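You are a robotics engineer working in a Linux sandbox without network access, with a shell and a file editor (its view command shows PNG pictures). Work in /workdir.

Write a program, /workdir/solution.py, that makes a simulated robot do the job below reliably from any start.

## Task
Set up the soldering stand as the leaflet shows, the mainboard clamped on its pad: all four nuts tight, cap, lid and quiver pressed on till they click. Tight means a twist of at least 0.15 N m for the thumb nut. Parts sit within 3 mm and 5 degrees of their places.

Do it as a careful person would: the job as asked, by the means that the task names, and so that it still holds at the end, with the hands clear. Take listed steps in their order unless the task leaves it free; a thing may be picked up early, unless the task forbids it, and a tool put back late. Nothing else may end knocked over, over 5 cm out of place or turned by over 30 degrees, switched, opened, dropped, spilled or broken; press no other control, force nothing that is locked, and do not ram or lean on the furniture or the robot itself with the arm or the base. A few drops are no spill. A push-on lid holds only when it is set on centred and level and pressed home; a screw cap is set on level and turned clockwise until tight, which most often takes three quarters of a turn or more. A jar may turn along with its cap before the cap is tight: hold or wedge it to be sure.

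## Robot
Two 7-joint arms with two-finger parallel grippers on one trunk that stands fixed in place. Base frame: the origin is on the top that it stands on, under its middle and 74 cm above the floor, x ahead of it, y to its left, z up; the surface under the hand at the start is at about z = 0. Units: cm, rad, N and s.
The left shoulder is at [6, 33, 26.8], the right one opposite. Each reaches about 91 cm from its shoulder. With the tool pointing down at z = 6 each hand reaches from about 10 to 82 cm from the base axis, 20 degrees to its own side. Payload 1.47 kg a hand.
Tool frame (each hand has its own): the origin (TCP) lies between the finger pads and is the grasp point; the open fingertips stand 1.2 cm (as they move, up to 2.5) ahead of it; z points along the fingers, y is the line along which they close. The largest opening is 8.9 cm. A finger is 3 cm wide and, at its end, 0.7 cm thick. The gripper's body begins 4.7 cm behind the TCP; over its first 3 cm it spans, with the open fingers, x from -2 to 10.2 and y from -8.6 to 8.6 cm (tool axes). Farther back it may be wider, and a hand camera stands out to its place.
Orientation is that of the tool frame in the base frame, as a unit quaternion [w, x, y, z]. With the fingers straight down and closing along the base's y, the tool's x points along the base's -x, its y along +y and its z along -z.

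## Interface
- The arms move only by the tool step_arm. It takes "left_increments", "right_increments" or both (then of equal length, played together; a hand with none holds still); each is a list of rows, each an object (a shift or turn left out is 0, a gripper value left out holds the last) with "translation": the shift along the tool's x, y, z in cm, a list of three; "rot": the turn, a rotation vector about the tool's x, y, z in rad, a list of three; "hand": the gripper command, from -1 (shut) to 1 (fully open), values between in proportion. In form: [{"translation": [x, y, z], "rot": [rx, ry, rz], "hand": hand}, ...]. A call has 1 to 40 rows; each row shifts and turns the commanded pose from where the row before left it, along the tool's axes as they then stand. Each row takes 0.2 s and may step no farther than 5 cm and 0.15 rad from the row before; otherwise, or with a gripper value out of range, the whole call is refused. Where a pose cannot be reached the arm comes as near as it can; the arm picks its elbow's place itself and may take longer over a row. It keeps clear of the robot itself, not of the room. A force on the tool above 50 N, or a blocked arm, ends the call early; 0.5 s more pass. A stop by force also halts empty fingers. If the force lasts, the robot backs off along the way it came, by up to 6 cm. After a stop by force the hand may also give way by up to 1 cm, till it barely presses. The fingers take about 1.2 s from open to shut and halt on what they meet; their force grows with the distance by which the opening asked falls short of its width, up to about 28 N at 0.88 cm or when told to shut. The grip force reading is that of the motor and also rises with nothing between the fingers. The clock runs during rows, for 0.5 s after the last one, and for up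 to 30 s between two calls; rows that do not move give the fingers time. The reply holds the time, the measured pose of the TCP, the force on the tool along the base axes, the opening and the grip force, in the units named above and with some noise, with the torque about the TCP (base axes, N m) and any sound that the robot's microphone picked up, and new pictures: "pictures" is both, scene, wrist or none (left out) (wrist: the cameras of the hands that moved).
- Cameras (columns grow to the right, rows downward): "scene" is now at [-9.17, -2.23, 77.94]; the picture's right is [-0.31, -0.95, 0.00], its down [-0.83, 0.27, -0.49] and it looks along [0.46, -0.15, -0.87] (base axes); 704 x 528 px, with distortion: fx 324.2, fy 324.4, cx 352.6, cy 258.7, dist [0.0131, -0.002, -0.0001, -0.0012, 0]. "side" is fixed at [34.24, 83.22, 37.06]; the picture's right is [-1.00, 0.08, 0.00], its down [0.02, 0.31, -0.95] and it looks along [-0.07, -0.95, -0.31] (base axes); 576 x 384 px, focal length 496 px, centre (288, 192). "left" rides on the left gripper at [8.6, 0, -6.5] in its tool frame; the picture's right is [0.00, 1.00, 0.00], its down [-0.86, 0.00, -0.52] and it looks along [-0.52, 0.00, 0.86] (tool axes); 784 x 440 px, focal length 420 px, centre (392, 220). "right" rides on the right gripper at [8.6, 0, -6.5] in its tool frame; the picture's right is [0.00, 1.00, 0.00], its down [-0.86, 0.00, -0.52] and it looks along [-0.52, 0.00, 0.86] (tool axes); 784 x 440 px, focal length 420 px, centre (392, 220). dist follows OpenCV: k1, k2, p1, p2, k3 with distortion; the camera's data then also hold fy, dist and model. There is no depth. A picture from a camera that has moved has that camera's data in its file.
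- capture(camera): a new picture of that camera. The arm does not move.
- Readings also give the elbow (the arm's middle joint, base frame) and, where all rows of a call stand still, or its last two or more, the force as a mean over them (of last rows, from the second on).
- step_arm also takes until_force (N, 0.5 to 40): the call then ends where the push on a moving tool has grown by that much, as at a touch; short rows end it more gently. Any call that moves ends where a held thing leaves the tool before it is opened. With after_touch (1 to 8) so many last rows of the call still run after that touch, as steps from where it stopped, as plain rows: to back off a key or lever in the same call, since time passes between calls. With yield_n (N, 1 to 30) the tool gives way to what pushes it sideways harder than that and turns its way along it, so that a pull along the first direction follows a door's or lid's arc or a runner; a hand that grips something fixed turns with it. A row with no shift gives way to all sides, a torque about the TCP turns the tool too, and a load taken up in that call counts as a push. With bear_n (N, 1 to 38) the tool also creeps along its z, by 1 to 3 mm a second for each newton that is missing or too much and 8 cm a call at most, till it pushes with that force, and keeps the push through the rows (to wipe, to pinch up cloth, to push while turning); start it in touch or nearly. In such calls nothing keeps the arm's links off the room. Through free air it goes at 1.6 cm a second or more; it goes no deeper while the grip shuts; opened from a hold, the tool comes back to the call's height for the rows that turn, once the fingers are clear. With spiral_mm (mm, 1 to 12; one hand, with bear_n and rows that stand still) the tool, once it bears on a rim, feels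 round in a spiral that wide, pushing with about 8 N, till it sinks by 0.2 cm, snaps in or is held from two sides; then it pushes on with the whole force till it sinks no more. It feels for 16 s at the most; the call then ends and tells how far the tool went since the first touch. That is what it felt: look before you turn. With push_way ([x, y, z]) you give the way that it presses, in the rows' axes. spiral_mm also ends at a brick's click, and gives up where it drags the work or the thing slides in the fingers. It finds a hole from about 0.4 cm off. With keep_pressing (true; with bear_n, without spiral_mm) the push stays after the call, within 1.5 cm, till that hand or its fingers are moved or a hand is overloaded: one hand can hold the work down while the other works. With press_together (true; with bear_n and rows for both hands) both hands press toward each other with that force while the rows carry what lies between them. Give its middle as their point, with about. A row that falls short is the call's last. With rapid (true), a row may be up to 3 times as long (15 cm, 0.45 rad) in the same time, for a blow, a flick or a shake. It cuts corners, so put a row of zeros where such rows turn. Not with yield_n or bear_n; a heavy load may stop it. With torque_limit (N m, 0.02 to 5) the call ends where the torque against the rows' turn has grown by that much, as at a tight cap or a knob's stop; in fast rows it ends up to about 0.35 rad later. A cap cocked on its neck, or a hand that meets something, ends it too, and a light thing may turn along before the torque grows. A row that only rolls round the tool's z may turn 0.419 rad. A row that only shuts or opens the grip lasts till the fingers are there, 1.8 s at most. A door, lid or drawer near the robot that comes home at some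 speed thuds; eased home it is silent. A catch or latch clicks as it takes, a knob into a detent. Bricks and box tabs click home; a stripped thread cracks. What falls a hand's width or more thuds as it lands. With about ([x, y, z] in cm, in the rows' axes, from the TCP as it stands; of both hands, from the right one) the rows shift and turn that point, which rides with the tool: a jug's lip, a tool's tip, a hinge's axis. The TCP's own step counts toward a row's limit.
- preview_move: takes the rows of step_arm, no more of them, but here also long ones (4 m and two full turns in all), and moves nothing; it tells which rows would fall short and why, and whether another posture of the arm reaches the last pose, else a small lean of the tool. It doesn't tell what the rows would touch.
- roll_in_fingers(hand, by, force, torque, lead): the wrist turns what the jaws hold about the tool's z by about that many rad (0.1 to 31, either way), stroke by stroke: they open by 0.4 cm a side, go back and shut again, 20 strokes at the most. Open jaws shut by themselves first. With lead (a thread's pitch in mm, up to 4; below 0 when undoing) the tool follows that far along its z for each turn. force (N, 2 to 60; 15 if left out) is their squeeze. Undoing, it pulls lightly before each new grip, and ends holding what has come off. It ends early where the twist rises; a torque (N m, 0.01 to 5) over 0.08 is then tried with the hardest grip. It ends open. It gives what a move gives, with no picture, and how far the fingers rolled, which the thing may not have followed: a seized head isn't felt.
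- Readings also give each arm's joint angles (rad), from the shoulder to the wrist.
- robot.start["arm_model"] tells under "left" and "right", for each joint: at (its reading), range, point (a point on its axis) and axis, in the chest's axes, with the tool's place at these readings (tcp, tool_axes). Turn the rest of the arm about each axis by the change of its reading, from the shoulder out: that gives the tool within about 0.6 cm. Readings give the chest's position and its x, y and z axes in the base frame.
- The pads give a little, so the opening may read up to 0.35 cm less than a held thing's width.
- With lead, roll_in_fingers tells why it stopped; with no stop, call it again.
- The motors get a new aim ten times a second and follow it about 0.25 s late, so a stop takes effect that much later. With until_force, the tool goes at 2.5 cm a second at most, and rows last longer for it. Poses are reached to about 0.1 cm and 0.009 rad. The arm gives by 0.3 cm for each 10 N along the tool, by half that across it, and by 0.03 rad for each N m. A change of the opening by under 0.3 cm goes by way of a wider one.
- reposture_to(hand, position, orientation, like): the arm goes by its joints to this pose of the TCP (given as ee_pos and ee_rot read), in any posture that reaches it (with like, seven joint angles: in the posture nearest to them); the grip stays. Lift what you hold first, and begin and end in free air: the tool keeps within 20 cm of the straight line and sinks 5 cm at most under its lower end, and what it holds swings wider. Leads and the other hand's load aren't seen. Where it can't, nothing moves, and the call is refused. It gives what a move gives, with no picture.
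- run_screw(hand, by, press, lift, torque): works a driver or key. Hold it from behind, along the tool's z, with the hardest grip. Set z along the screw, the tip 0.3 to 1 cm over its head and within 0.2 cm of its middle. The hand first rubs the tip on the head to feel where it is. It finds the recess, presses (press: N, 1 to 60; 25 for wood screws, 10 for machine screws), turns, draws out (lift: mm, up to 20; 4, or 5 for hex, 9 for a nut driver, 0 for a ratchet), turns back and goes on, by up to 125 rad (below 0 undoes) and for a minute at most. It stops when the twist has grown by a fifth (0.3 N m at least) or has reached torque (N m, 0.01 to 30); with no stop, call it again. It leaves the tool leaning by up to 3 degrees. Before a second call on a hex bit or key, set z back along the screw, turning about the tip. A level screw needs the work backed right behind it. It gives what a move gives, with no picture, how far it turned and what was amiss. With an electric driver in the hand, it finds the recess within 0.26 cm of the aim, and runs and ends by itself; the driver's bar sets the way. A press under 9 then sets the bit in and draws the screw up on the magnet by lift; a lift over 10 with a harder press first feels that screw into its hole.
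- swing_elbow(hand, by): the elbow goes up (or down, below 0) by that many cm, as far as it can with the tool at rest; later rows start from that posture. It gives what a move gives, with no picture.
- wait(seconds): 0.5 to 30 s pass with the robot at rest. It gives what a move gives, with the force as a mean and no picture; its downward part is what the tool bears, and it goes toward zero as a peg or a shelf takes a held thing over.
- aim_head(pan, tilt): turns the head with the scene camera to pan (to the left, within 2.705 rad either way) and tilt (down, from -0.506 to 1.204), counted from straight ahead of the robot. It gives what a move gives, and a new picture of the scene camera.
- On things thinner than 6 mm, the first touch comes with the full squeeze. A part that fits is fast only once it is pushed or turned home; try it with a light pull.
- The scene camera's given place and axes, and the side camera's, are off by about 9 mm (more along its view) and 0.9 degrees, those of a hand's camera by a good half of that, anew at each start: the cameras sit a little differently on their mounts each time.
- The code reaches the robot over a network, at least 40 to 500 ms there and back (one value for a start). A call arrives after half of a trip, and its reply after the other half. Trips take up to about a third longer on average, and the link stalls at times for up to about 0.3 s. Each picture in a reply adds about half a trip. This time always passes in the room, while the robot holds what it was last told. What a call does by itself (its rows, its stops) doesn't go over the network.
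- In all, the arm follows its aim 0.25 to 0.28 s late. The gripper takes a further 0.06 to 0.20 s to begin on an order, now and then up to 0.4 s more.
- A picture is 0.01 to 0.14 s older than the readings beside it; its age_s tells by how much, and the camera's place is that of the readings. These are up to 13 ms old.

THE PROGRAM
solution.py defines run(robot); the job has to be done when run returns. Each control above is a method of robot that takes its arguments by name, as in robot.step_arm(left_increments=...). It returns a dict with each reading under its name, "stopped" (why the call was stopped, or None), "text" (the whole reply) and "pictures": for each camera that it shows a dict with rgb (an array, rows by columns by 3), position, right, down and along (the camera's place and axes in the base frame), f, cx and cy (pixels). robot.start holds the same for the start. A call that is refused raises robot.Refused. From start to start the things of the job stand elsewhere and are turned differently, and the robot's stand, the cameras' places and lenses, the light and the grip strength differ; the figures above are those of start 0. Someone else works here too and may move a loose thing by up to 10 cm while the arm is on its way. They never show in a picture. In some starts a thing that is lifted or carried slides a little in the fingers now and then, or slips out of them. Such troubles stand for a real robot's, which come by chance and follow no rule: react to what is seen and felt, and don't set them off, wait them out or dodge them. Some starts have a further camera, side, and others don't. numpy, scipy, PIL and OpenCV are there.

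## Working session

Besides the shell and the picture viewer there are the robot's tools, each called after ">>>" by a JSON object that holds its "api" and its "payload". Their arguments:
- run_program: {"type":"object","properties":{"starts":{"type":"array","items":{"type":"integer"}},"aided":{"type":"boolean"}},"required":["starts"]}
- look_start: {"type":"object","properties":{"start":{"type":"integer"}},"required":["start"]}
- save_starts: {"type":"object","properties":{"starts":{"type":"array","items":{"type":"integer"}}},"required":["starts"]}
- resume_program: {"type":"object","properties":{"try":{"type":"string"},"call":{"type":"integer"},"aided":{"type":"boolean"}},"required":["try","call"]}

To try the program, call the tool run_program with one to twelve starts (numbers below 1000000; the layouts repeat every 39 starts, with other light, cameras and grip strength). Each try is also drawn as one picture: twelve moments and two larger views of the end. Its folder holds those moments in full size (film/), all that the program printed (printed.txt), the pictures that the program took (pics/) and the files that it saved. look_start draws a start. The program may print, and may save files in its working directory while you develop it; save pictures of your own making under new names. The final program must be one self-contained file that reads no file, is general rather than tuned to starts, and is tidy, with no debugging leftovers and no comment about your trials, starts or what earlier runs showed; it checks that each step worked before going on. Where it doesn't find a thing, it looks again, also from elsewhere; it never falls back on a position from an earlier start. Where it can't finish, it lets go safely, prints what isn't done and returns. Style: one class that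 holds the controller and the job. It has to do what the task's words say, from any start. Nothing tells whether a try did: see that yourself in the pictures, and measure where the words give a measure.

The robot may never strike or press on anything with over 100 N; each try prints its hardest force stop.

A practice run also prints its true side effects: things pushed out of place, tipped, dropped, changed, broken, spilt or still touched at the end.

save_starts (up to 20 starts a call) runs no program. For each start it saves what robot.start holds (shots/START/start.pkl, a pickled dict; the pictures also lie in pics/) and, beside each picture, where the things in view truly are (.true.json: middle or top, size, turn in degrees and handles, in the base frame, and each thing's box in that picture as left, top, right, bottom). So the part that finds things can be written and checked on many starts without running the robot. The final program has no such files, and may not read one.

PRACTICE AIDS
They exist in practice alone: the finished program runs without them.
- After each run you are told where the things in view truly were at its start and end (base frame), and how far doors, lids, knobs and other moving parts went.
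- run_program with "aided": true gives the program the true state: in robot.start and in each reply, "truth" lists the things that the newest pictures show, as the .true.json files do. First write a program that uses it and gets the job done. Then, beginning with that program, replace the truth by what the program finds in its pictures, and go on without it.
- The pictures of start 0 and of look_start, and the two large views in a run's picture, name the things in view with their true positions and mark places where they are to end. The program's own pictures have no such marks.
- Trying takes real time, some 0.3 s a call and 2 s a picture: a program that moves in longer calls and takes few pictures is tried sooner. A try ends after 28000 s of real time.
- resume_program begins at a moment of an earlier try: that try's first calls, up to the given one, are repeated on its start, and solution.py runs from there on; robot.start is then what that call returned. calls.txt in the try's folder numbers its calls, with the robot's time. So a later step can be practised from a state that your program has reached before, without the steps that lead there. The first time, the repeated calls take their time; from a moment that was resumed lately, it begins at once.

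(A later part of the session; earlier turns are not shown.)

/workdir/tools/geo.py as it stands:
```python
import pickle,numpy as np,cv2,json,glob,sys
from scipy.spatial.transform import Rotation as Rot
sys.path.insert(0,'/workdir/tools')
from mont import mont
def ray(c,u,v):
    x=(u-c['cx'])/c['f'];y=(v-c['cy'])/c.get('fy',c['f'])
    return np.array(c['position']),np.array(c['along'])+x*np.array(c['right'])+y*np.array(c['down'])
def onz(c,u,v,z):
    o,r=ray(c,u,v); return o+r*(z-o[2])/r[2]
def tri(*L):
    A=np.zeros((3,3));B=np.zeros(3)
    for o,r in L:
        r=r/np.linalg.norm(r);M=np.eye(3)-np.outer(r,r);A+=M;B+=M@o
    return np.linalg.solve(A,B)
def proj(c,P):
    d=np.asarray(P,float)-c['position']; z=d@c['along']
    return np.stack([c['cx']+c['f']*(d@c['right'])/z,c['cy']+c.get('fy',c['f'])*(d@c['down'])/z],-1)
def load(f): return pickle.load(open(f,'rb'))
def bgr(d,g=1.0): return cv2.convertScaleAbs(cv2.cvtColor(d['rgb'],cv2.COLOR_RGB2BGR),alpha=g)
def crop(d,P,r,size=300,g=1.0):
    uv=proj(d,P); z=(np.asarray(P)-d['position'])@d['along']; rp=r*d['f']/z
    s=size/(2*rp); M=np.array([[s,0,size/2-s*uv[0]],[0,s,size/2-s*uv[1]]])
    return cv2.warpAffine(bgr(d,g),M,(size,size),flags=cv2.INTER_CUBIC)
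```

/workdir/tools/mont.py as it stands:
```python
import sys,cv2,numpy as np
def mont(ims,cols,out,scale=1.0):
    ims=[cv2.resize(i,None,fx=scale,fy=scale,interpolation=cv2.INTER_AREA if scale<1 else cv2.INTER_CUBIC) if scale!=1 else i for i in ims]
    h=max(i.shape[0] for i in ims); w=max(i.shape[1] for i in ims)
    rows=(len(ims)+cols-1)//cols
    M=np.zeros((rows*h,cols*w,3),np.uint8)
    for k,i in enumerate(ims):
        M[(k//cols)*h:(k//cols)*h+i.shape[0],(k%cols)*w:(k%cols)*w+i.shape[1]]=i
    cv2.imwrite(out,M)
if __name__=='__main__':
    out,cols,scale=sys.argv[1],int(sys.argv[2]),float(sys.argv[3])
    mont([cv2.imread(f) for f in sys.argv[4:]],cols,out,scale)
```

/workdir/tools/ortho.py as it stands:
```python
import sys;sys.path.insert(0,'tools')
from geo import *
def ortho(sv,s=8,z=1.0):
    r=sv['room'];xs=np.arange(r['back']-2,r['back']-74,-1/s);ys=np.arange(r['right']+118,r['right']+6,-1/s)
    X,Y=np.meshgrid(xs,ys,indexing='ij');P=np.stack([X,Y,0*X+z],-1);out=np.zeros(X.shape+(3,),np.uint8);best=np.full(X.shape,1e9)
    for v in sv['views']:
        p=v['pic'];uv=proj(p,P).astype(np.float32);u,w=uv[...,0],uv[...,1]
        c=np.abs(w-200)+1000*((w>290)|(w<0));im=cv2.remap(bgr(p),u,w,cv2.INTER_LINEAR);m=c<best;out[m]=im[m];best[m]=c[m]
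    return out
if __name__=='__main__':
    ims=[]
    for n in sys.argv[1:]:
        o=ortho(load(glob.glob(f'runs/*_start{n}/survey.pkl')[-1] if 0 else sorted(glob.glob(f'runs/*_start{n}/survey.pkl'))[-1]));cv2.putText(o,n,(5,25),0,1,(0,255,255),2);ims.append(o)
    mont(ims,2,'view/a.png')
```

View /workdir/view/b.png

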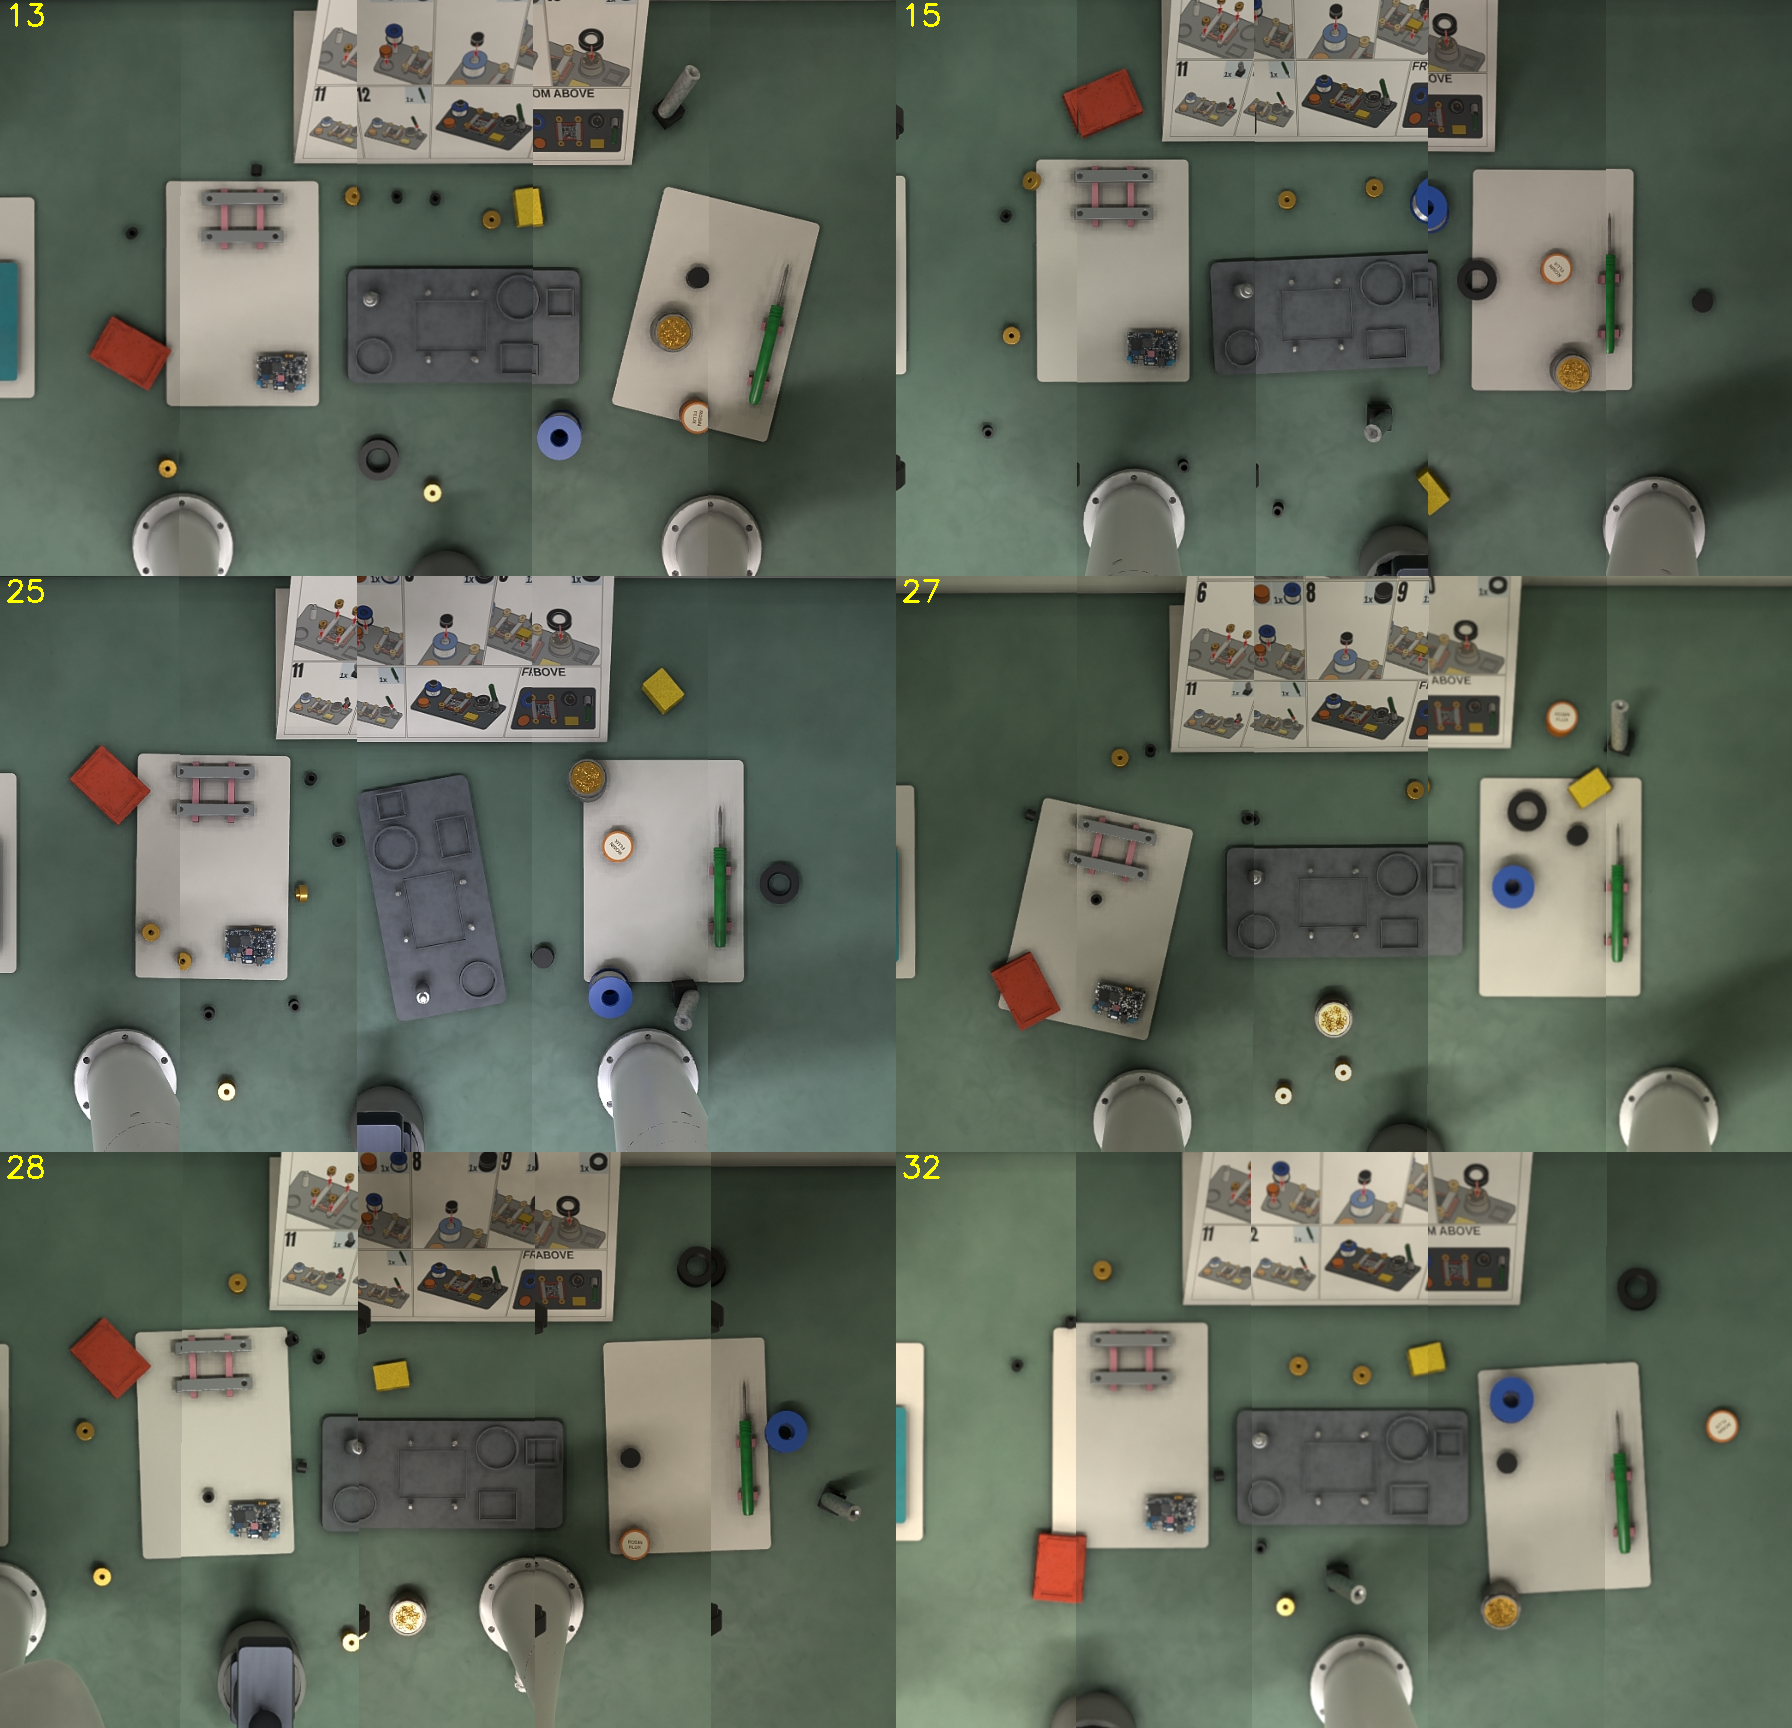

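View /workdir/view/a.png

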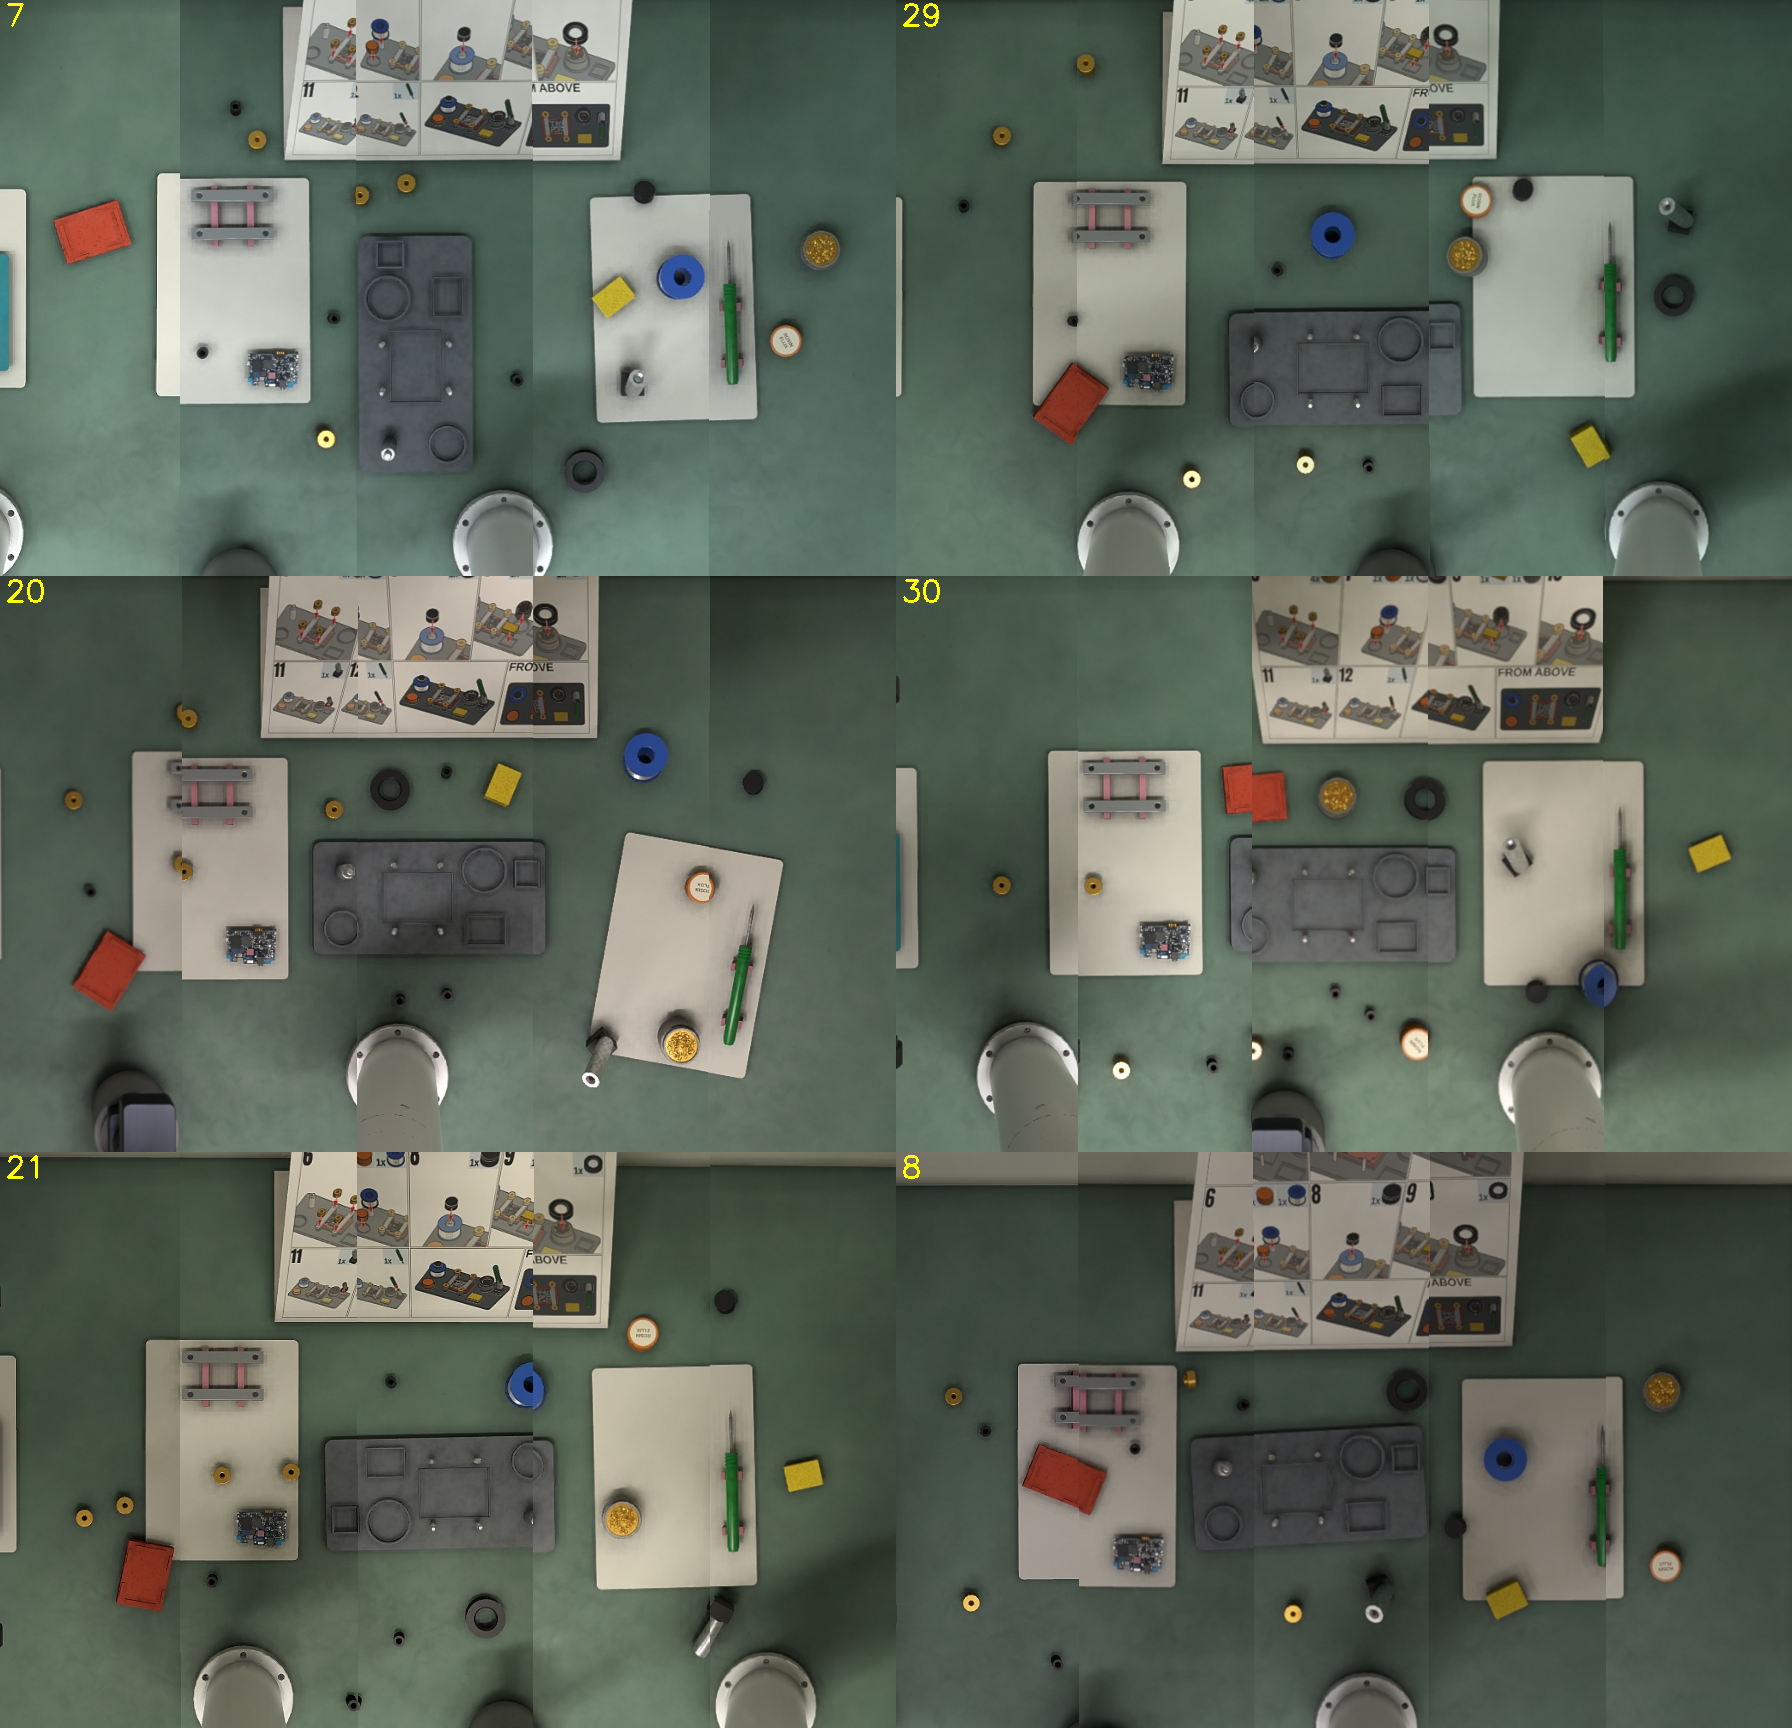

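```bash
cd /workdir; cat > tools/z1.py <<'E'
import sys;sys.path.insert(0,'tools')
from geo import *
ims=[]
for n,(u,v) in {21:(715,1625-1152),25:(685,995-576),20:(600,1045-576),27:(1620-896,745-576),15:(1378-896,415)}.items():
    sv=load(f'runs/008_start{n}/survey.pkl');r=sv['room'];P=np.array([r['back']-2-v/8,r['right']+118-u/8,2.])
    k=0
    for w in sv['views']:
        uv=proj(w['pic'],P)
        if 0<uv[1]<440 and k<2: ims.append(crop(w['pic'],P,7,300,1.5));k+=1
    print(n,P,k)
mont(ims,5,'view/a.png')
E
python3 tools/z1.py
```

```text
21 [ 15.375 -26.375   2.   ] 2
25 [ 16.625 -37.625   2.   ] 2
20 [  9.875 -58.5     2.   ] 2
27 [ 53.875 -27.      2.   ] 2
15 [19.125  1.75   2.   ] 2
```

View /workdir/view/a.png

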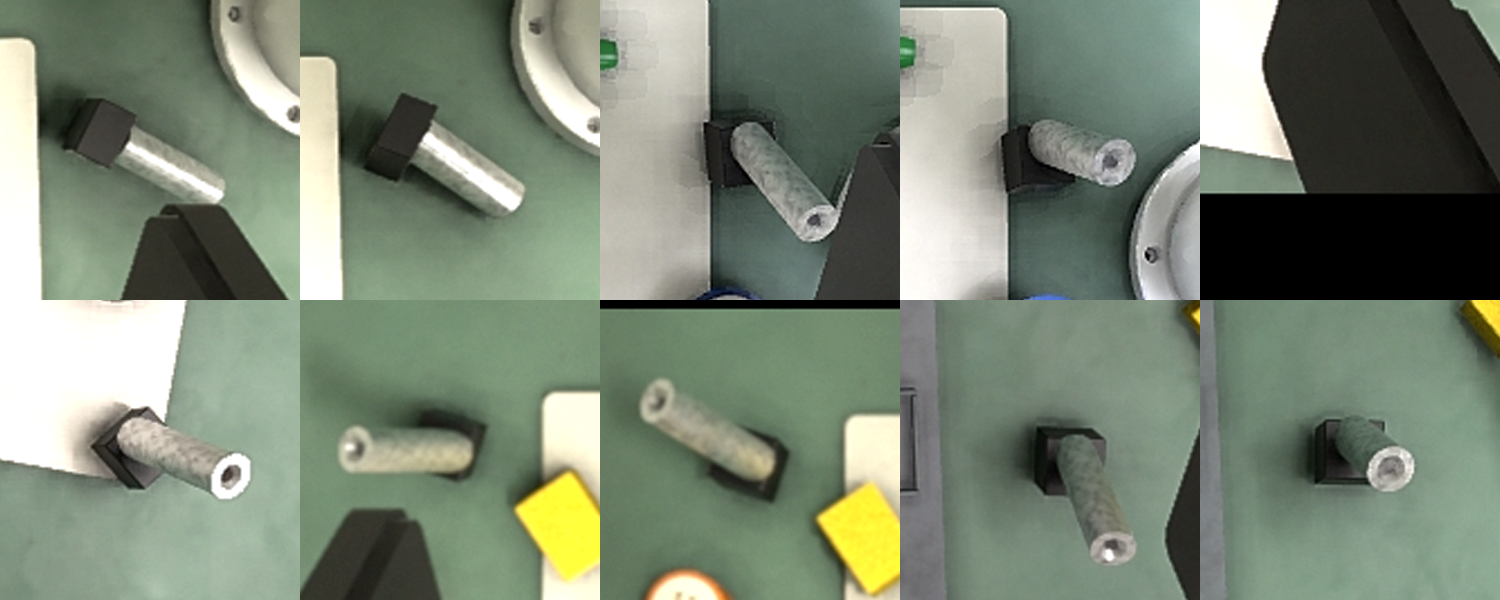

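```bash
cd /workdir
cat > tools/col.py <<'E'
import sys;sys.path.insert(0,'tools')
from geo import *
np.set_printoptions(suppress=True,linewidth=200,precision=2)
for n in (13,8,27,21):
    sv=load(f'runs/008_start{n}/survey.pkl')
    for w in sv['views']:
        im=cv2.GaussianBlur(w['pic']['rgb'].astype(np.float32),(0,0),1.0)[:290,130:650];L=np.log(im+1);t=L[...,[0,2]]-L[...,1:2];g=L[...,1]
        m=t.sum(-1)<np.percentile(t.sum(-1),35);t0=np.median(t[m],0);m=np.linalg.norm(t-t0,axis=-1)<.1;g0=np.median(g[m])
        tr=(g>g0+.4)&(np.linalg.norm(t-t0-[.33,.1],axis=-1)<.15)
        print(n,w['arm'],'mat',t0,round(float(np.exp(g0))),np.percentile(g[m]-g0,[1,10,90,99]),t[m].std(0),'tray',np.median(t[tr],0)-t0,np.percentile(g[tr]-g0,[5,50,95]) if tr.any() else '', 'mean',w['pic']['rgb'].mean((0,1)))
E
python3 tools/col.py 2>/dev/null; python3 -c "
import json,glob
print(open(glob.glob('shots/13/pics/*scene.true.json')[0]).read()[:700])"
```

```text
13 right mat [-0.18 -0.19] 79 [-0.44 -0.22  0.12  0.19] [0.01 0.02] tray [0.23 0.09] [0.47 0.64 0.75] mean [81.32 87.8  75.3 ]
13 right mat [-0.16 -0.17] 92 [-0.75 -0.3   0.12  0.23] [0.02 0.02] tray [0.22 0.08] [0.43 0.56 0.65] mean [ 98.39 101.49  90.11]
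13 left mat [-0.18 -0.15] 88 [-0.95 -0.19  0.13  0.19] [0.02 0.02] tray [0.22 0.08] [0.48 0.66 0.69] mean [93.86 97.93 89.21]
13 left mat [-0.18 -0.15] 99 [-0.66 -0.17  0.11  0.16] [0.02 0.01] tray [0.22 0.07] [0.45 0.6  0.68] mean [105.6  110.94  99.55]
13 left mat [-0.19 -0.16] 92 [-0.49 -0.14  0.18  0.32] [0.02 0.01] tray [0.23 0.07] [0.42 0.49 0.62] mean [ 97.71 105.06  93.64]
8 right mat [-0.19 -0.17] 71 [-0.4  -0.19  0.19  0.25] [0.02 0.02] tray [0.2  0.05] [0.41 0.48 0.77] mean [72.68 78.37 67.94]
8 right mat [-0.19 -0.18] 60 [-0.36 -0.15  0.28  0.34] [0.02 0.02] tray [0.24 0.08] [0.48 0.64 0.77] mean [69.43 72.76 64.36]
8 right mat [-0.17 -0.16] 69 [-0.86 -0.25  0.18  0.29] [0.02 0.02] tray [0.22 0.08] [0.47 0.67 0.8 ] mean [83.68 85.31 77.44]
8 right mat [-0.18 -0.16] 71 [-0.59 -0.19  0.17  0.24] [0.02 0.02] tray [0.22 0.09] [0.46 0.67 0.77] mean [78.96 81.95 73.21]
8 left mat [-0.18 -0.15] 77 [-0.24 -0.09  0.15  0.18] [0.02 0.02] tray [0.23 0.09] [0.45 0.62 0.71] mean [79.68 84.46 76.31]
27 right mat [-0.2  -0.24] 89 [-0.48 -0.31  0.17  0.27] [0.02 0.02] tray [0.23 0.1 ] [0.46 0.68 0.84] mean [ 96.47 105.25  87.1 ]
27 right mat [-0.19 -0.22] 97 [-0.46 -0.2   0.26  0.32] [0.02 0.02] tray [0.22 0.1 ] [0.45 0.63 0.77] mean [105.5  111.92  94.83]
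27 left mat [-0.19 -0.2 ] 92 [-0.75 -0.19  0.12  0.2 ] [0.02 0.02] tray [0.22 0.09] [0.44 0.56 0.66] mean [91.8  96.47 83.16]
27 left mat [-0.2  -0.21] 80 [-0.79 -0.26  0.21  0.27] [0.02 0.02] tray [0.23 0.09] [0.43 0.55 0.73] mean [86.73 92.43 78.16]
27 left mat [-0.21 -0.22] 80 [-0.46 -0.09  0.29  0.37] [0.02 0.02] tray [0.23 0.09] [0.42 0.53 0.6 ] mean [85.18 92.56 77.55]
21 right mat [-0.2  -0.24] 77 [-0.51 -0.32  0.15  0.25] [0.02 0.02] tray [0.23 0.1 ] [0.47 0.74 0.86] mean [87.15 94.07 77.51]
21 right mat [-0.19 -0.22] 92 [-0.7  -0.19  0.28  0.34] [0.02 0.02] tray [0.22 0.09] [0.48 0.67 0.79] mean [103.02 108.97  92.99]
21 left mat [-0.17 -0.21] 99 [-0.9  -0.18  0.15  0.22] [0.02 0.02] tray [0.21 0.09] [0.45 0.58 0.7 ] mean [ 99.93 103.72  89.1 ]
21 left mat [-0.17 -0.22] 90 [-0.79 -0.31  0.18  0.22] [0.02 0.02] tray [0.22 0.09] [0.44 0.6  0.74] mean [ 97.22 101.07  84.76]
21 left mat [-0.19 -0.23] 79 [-0.51 -0.14  0.27  0.35] [0.02 0.02] tray [0.23 0.08] [0.43 0.53 0.59] mean [82.68 88.79 73.3 ]
{"time_s": 0.0, "things": [{"name": "soldering stand base", "centre": [33.3, -2.0, 2.4], "size": [29.0, 14.0, 4.8], "yaw": -90.0, "tilt": 0, "foot_top_z": [0.0, 4.8], "box": [307, 241, 416, 291]}, {"name": "small heat pad", "centre": [29.9, 39.6, 0.8], "size": [8.4, 5.8, 1.0], "yaw": -120.0, "tilt": 3, "foot_top_z": [0.0, 1.5], "box": [188, 255, 226, 287]}, {"name": "customer mainboard", "centre": [27.6, 20.7, 1.5], "size": [6.3, 4.5, 0.4], "yaw": -90.0, "tilt": 0, "foot_top_z": [1.3, 1.7], "box": [263, 272, 289, 288]}, {"name": "black spacer", "centre": [52.6, 23.7, 0.7], "size": [1.4, 1.4, 1.1], "yaw": 86.0, "tilt": 90, "foot_top_z": [-0.3, 1.6], "box": [276, 203, 281, 209]}, {"name": "bla
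```

```bash
cd /workdir; cat tools/m_base.py | head -50; cat tools/m_parts_lib.py; python3 -c "
import pickle,numpy as np
np.set_printoptions(suppress=True,precision=3)
print(pickle.load(open('tools/qbase2.pkl','rb')))"; ls runs/006_start1 runs/005_start1 | tr '\n' ' '
```

```text
import sys; sys.path.insert(0,'tools')
from geo import load,mont
from fit0 import *
import pickle
np.set_printoptions(suppress=True,linewidth=160,precision=4)
def model(q):
    z=q['z'];S=[box(0,0,0,z,*q['hb'],n=24,skip='S')]
    x,y,hx,hy,w,h=q['fr'];S.append(box(x,y,z,z+h,hx,hy,w,skip='BbS',pol=1))
    x,y,dx,dy,r,h=q['st']
    for a in(-1,1):
        for b in(-1,1): S.append(tube(x+a*dx,y+b*dy,z,h,r,n=12,pol=1,skip='B'))
    x,y,r,h,r2,h2=q['sp'];S+=[tube(x,y,z,h,r,n=24,pol=1,skip='B'),tube(x,y,h,h2,r2,n=16,skip='B',pol=1)]
    for k in('tin','pot'):
        x,y,r,ri,h=q[k];S.append(tube(x,y,z,z+h,r,ri,skip='BbS',pol=1))
    for k in('wip','qui'):
        x,y,hx,hy,w,h=q[k];S.append(box(x,y,z,z+h,hx,hy,w,skip='BbS',pol=1))
    return S,T((0,0,q['pose'][2]),(q['pose'][0],q['pose'][1],0))
if __name__=='__main__':
    V=[]
    for i in range(11):
        v=View(load(f'runs/006_start1/R{i}.pkl'));v.cam='cr';V.append(v)
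    q=dict(z=1.0,hb=[14.5,7],fr=[-1.5,0,4.45,3.15,.15,.2],st=[-1.5,0,2.8,4.0,.3,3.3],sp=[-11.0,3.25,.83,4.1,.42,4.8],tin=[-11.0,-3.7,2.3,2.05,.5],pot=[6.8,3.4,2.8,2.5,.5],wip=[6.9,-4.,2.55,1.95,.2,.5],qui=[12.2,3,1.7,1.7,.3,.6],pose=[33.35,-2.04,-np.pi/2],cr=np.array([-0.003,-0.0028,-0.0054,-0.2161,0.02,-0.4361]),k=np.zeros(4))
    q=solve(V,model,q,['cr','pose','z','hb','fr','st','sp','tin','pot','wip','qui','k'],(4,4,3,3,2,2,2),True)
    for k in q: print(k,q[k])
    pickle.dump(q,open('tools/qbase.pkl','wb'))
    mont([draw(V[i],model,q,r=4,c=c) for i,c in((4,(-11,3.2,3)),(9,(-11,3.2,3)),(10,(10,3,1)),(9,(-4.3,-2,2)),(5,(7,-4,1)),(5,(12,3,1)))],3,'view/a.png')
import sys; sys.path.insert(0,'tools')
from geo import load,mont
from fit0 import *
import pickle
np.set_printoptions(suppress=True,linewidth=160,precision=3)
q0=pickle.load(open('tools/qbase2.pkl','rb'))
def views(names,cam):
    V=[]
    for n in names:
        v=View(load(f"runs/{'005' if '_' in n else '006'}_start1/{n}.pkl"));v.cam=cam;V.append(v)
    return V
def pose(q): p=q['p'];return T((q['t'][0],q['t'][1],0),(p[0],p[1],q['z']))@T((0,0,p[2]))
ims=[]
def do(name,V,model,q,stages,r,c=(0,0,0),show=(0,1)):
    q=dict(dict(t=[0,0.]),**q,cl=q0['cl'],cr=q0['cr'],k=np.zeros(4));print('==',name)
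    for i,(free,rng) in enumerate(stages): q=solve(V,lambda q:(model(q),pose(q)),q,free.split(),rng)
    print({k:np.round(v,3).tolist() for k,v in q.items() if k not in('cl','cr','k')})
    for i in show: ims.append(draw(V[i],lambda q:(model(q),pose(q)),q,r=r,size=340,c=c,g=1.1))
    return q
A=(12,8,6,4);F=(4,3,3,2,2,2)
{'z': np.float64(1.089770426104885), 'hb': array([14.489,  7.003]), 'fr': array([-1.497, -0.022,  4.458,  3.157,  0.158,  0.248]), 'st': array([-1.49 , -0.001,  2.797,  4.004,  0.305,  3.189]), 'sp': array([-11.042,   3.256,   0.829,   4.099,   0.425,   4.825]), 'tin': array([-10.996,  -3.803,   2.303,   2.068,   0.479]), 'pot': array([6.818, 3.403, 2.804, 2.444, 0.509]), 'wip': array([ 7.003, -4.022,  2.476,  1.878,  0.184,  0.463]), 'qui': array([12.198,  2.981,  1.711,  1.71 ,  0.248,  0.584]), 'pose': array([33.358, -2.025, -1.57 ]), 'cr': array([-0.004, -0.002, -0.006, -0.228, -0.009, -0.437]), 'k': array([0., 0., 0., 0.]), 'cl': array([-0.004,  0.005,  0.001, -0.528, -0.577,  0.252])}
runs/005_start1: bar_a.pkl bar_b.pkl base_a.pkl base_b.pkl base_c.pkl base_d.pkl base_e.pkl base_f.pkl board_a.pkl board_b.pkl calls.txt cap_a.pkl cap_b.pkl film film.png iron_a.pkl iron_b.pkl lid_a.pkl lid_b.pkl nut_a.pkl nut_b.pkl pad_a.pkl pad_b.pkl pics pot_a.pkl pot_b.pkl printed.txt quiver_a.pkl quiver_b.pkl reel_a.pkl reel_b.pkl solution.py sp_a.pkl sp_b.pkl wiper_a.pkl wiper_b.pkl  runs/006_start1: L0.pkl L0_r.pkl L1.pkl L1_r.pkl L2.pkl L2_r.pkl L3.pkl L3_r.pkl R0.pkl R0_r.pkl R1.pkl R10.pkl R10_r.pkl R1_r.pkl R2.pkl R2_r.pkl R3.pkl R3_r.pkl R4.pkl R4_r.pkl R5.pkl R5_r.pkl R6.pkl R6_r.pkl R7.pkl R7_r.pkl R8.pkl R8_r.pkl R9.pkl R9_r.pkl bar0.pkl bar0_r.pkl bar1.pkl bar1_r.pkl bar2.pkl bar2_r.pkl board0.pkl board0_r.pkl board1.pkl board1_r.pkl board2.pkl board2_r.pkl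 calls.txt cap0.pkl cap0_r.pkl cap1.pkl cap1_r.pkl cap2.pkl cap2_r.pkl film film.png fing0.pkl fing1.pkl fing2.pkl fing3.pkl fing4.pkl fing5.pkl fside0.pkl fside1.pkl fside2.pkl fside3.pkl fside4.pkl fside5.pkl iron0.pkl iron0_r.pkl iron1.pkl iron1_r.pkl iron2.pkl iron2_r.pkl nut0.pkl nut0_r.pkl nut1.pkl nut1_r.pkl nut2.pkl nut2_r.pkl pad0.pkl pad0_r.pkl pad1.pkl pad1_r.pkl pad2.pkl pad2_r.pkl pics pot0.pkl pot0_r.pkl pot1.pkl pot1_r.pkl pot2.pkl pot2_r.pkl printed.txt quiver0.pkl quiver0_r.pkl quiver1.pkl quiver1_r.pkl quiver2.pkl quiver2_r.pkl reel0.pkl reel0_r.pkl reel1.pkl reel1_r.pkl solution.py sp0.pkl sp0_r.pkl sp1.pkl sp1_r.pkl 
```

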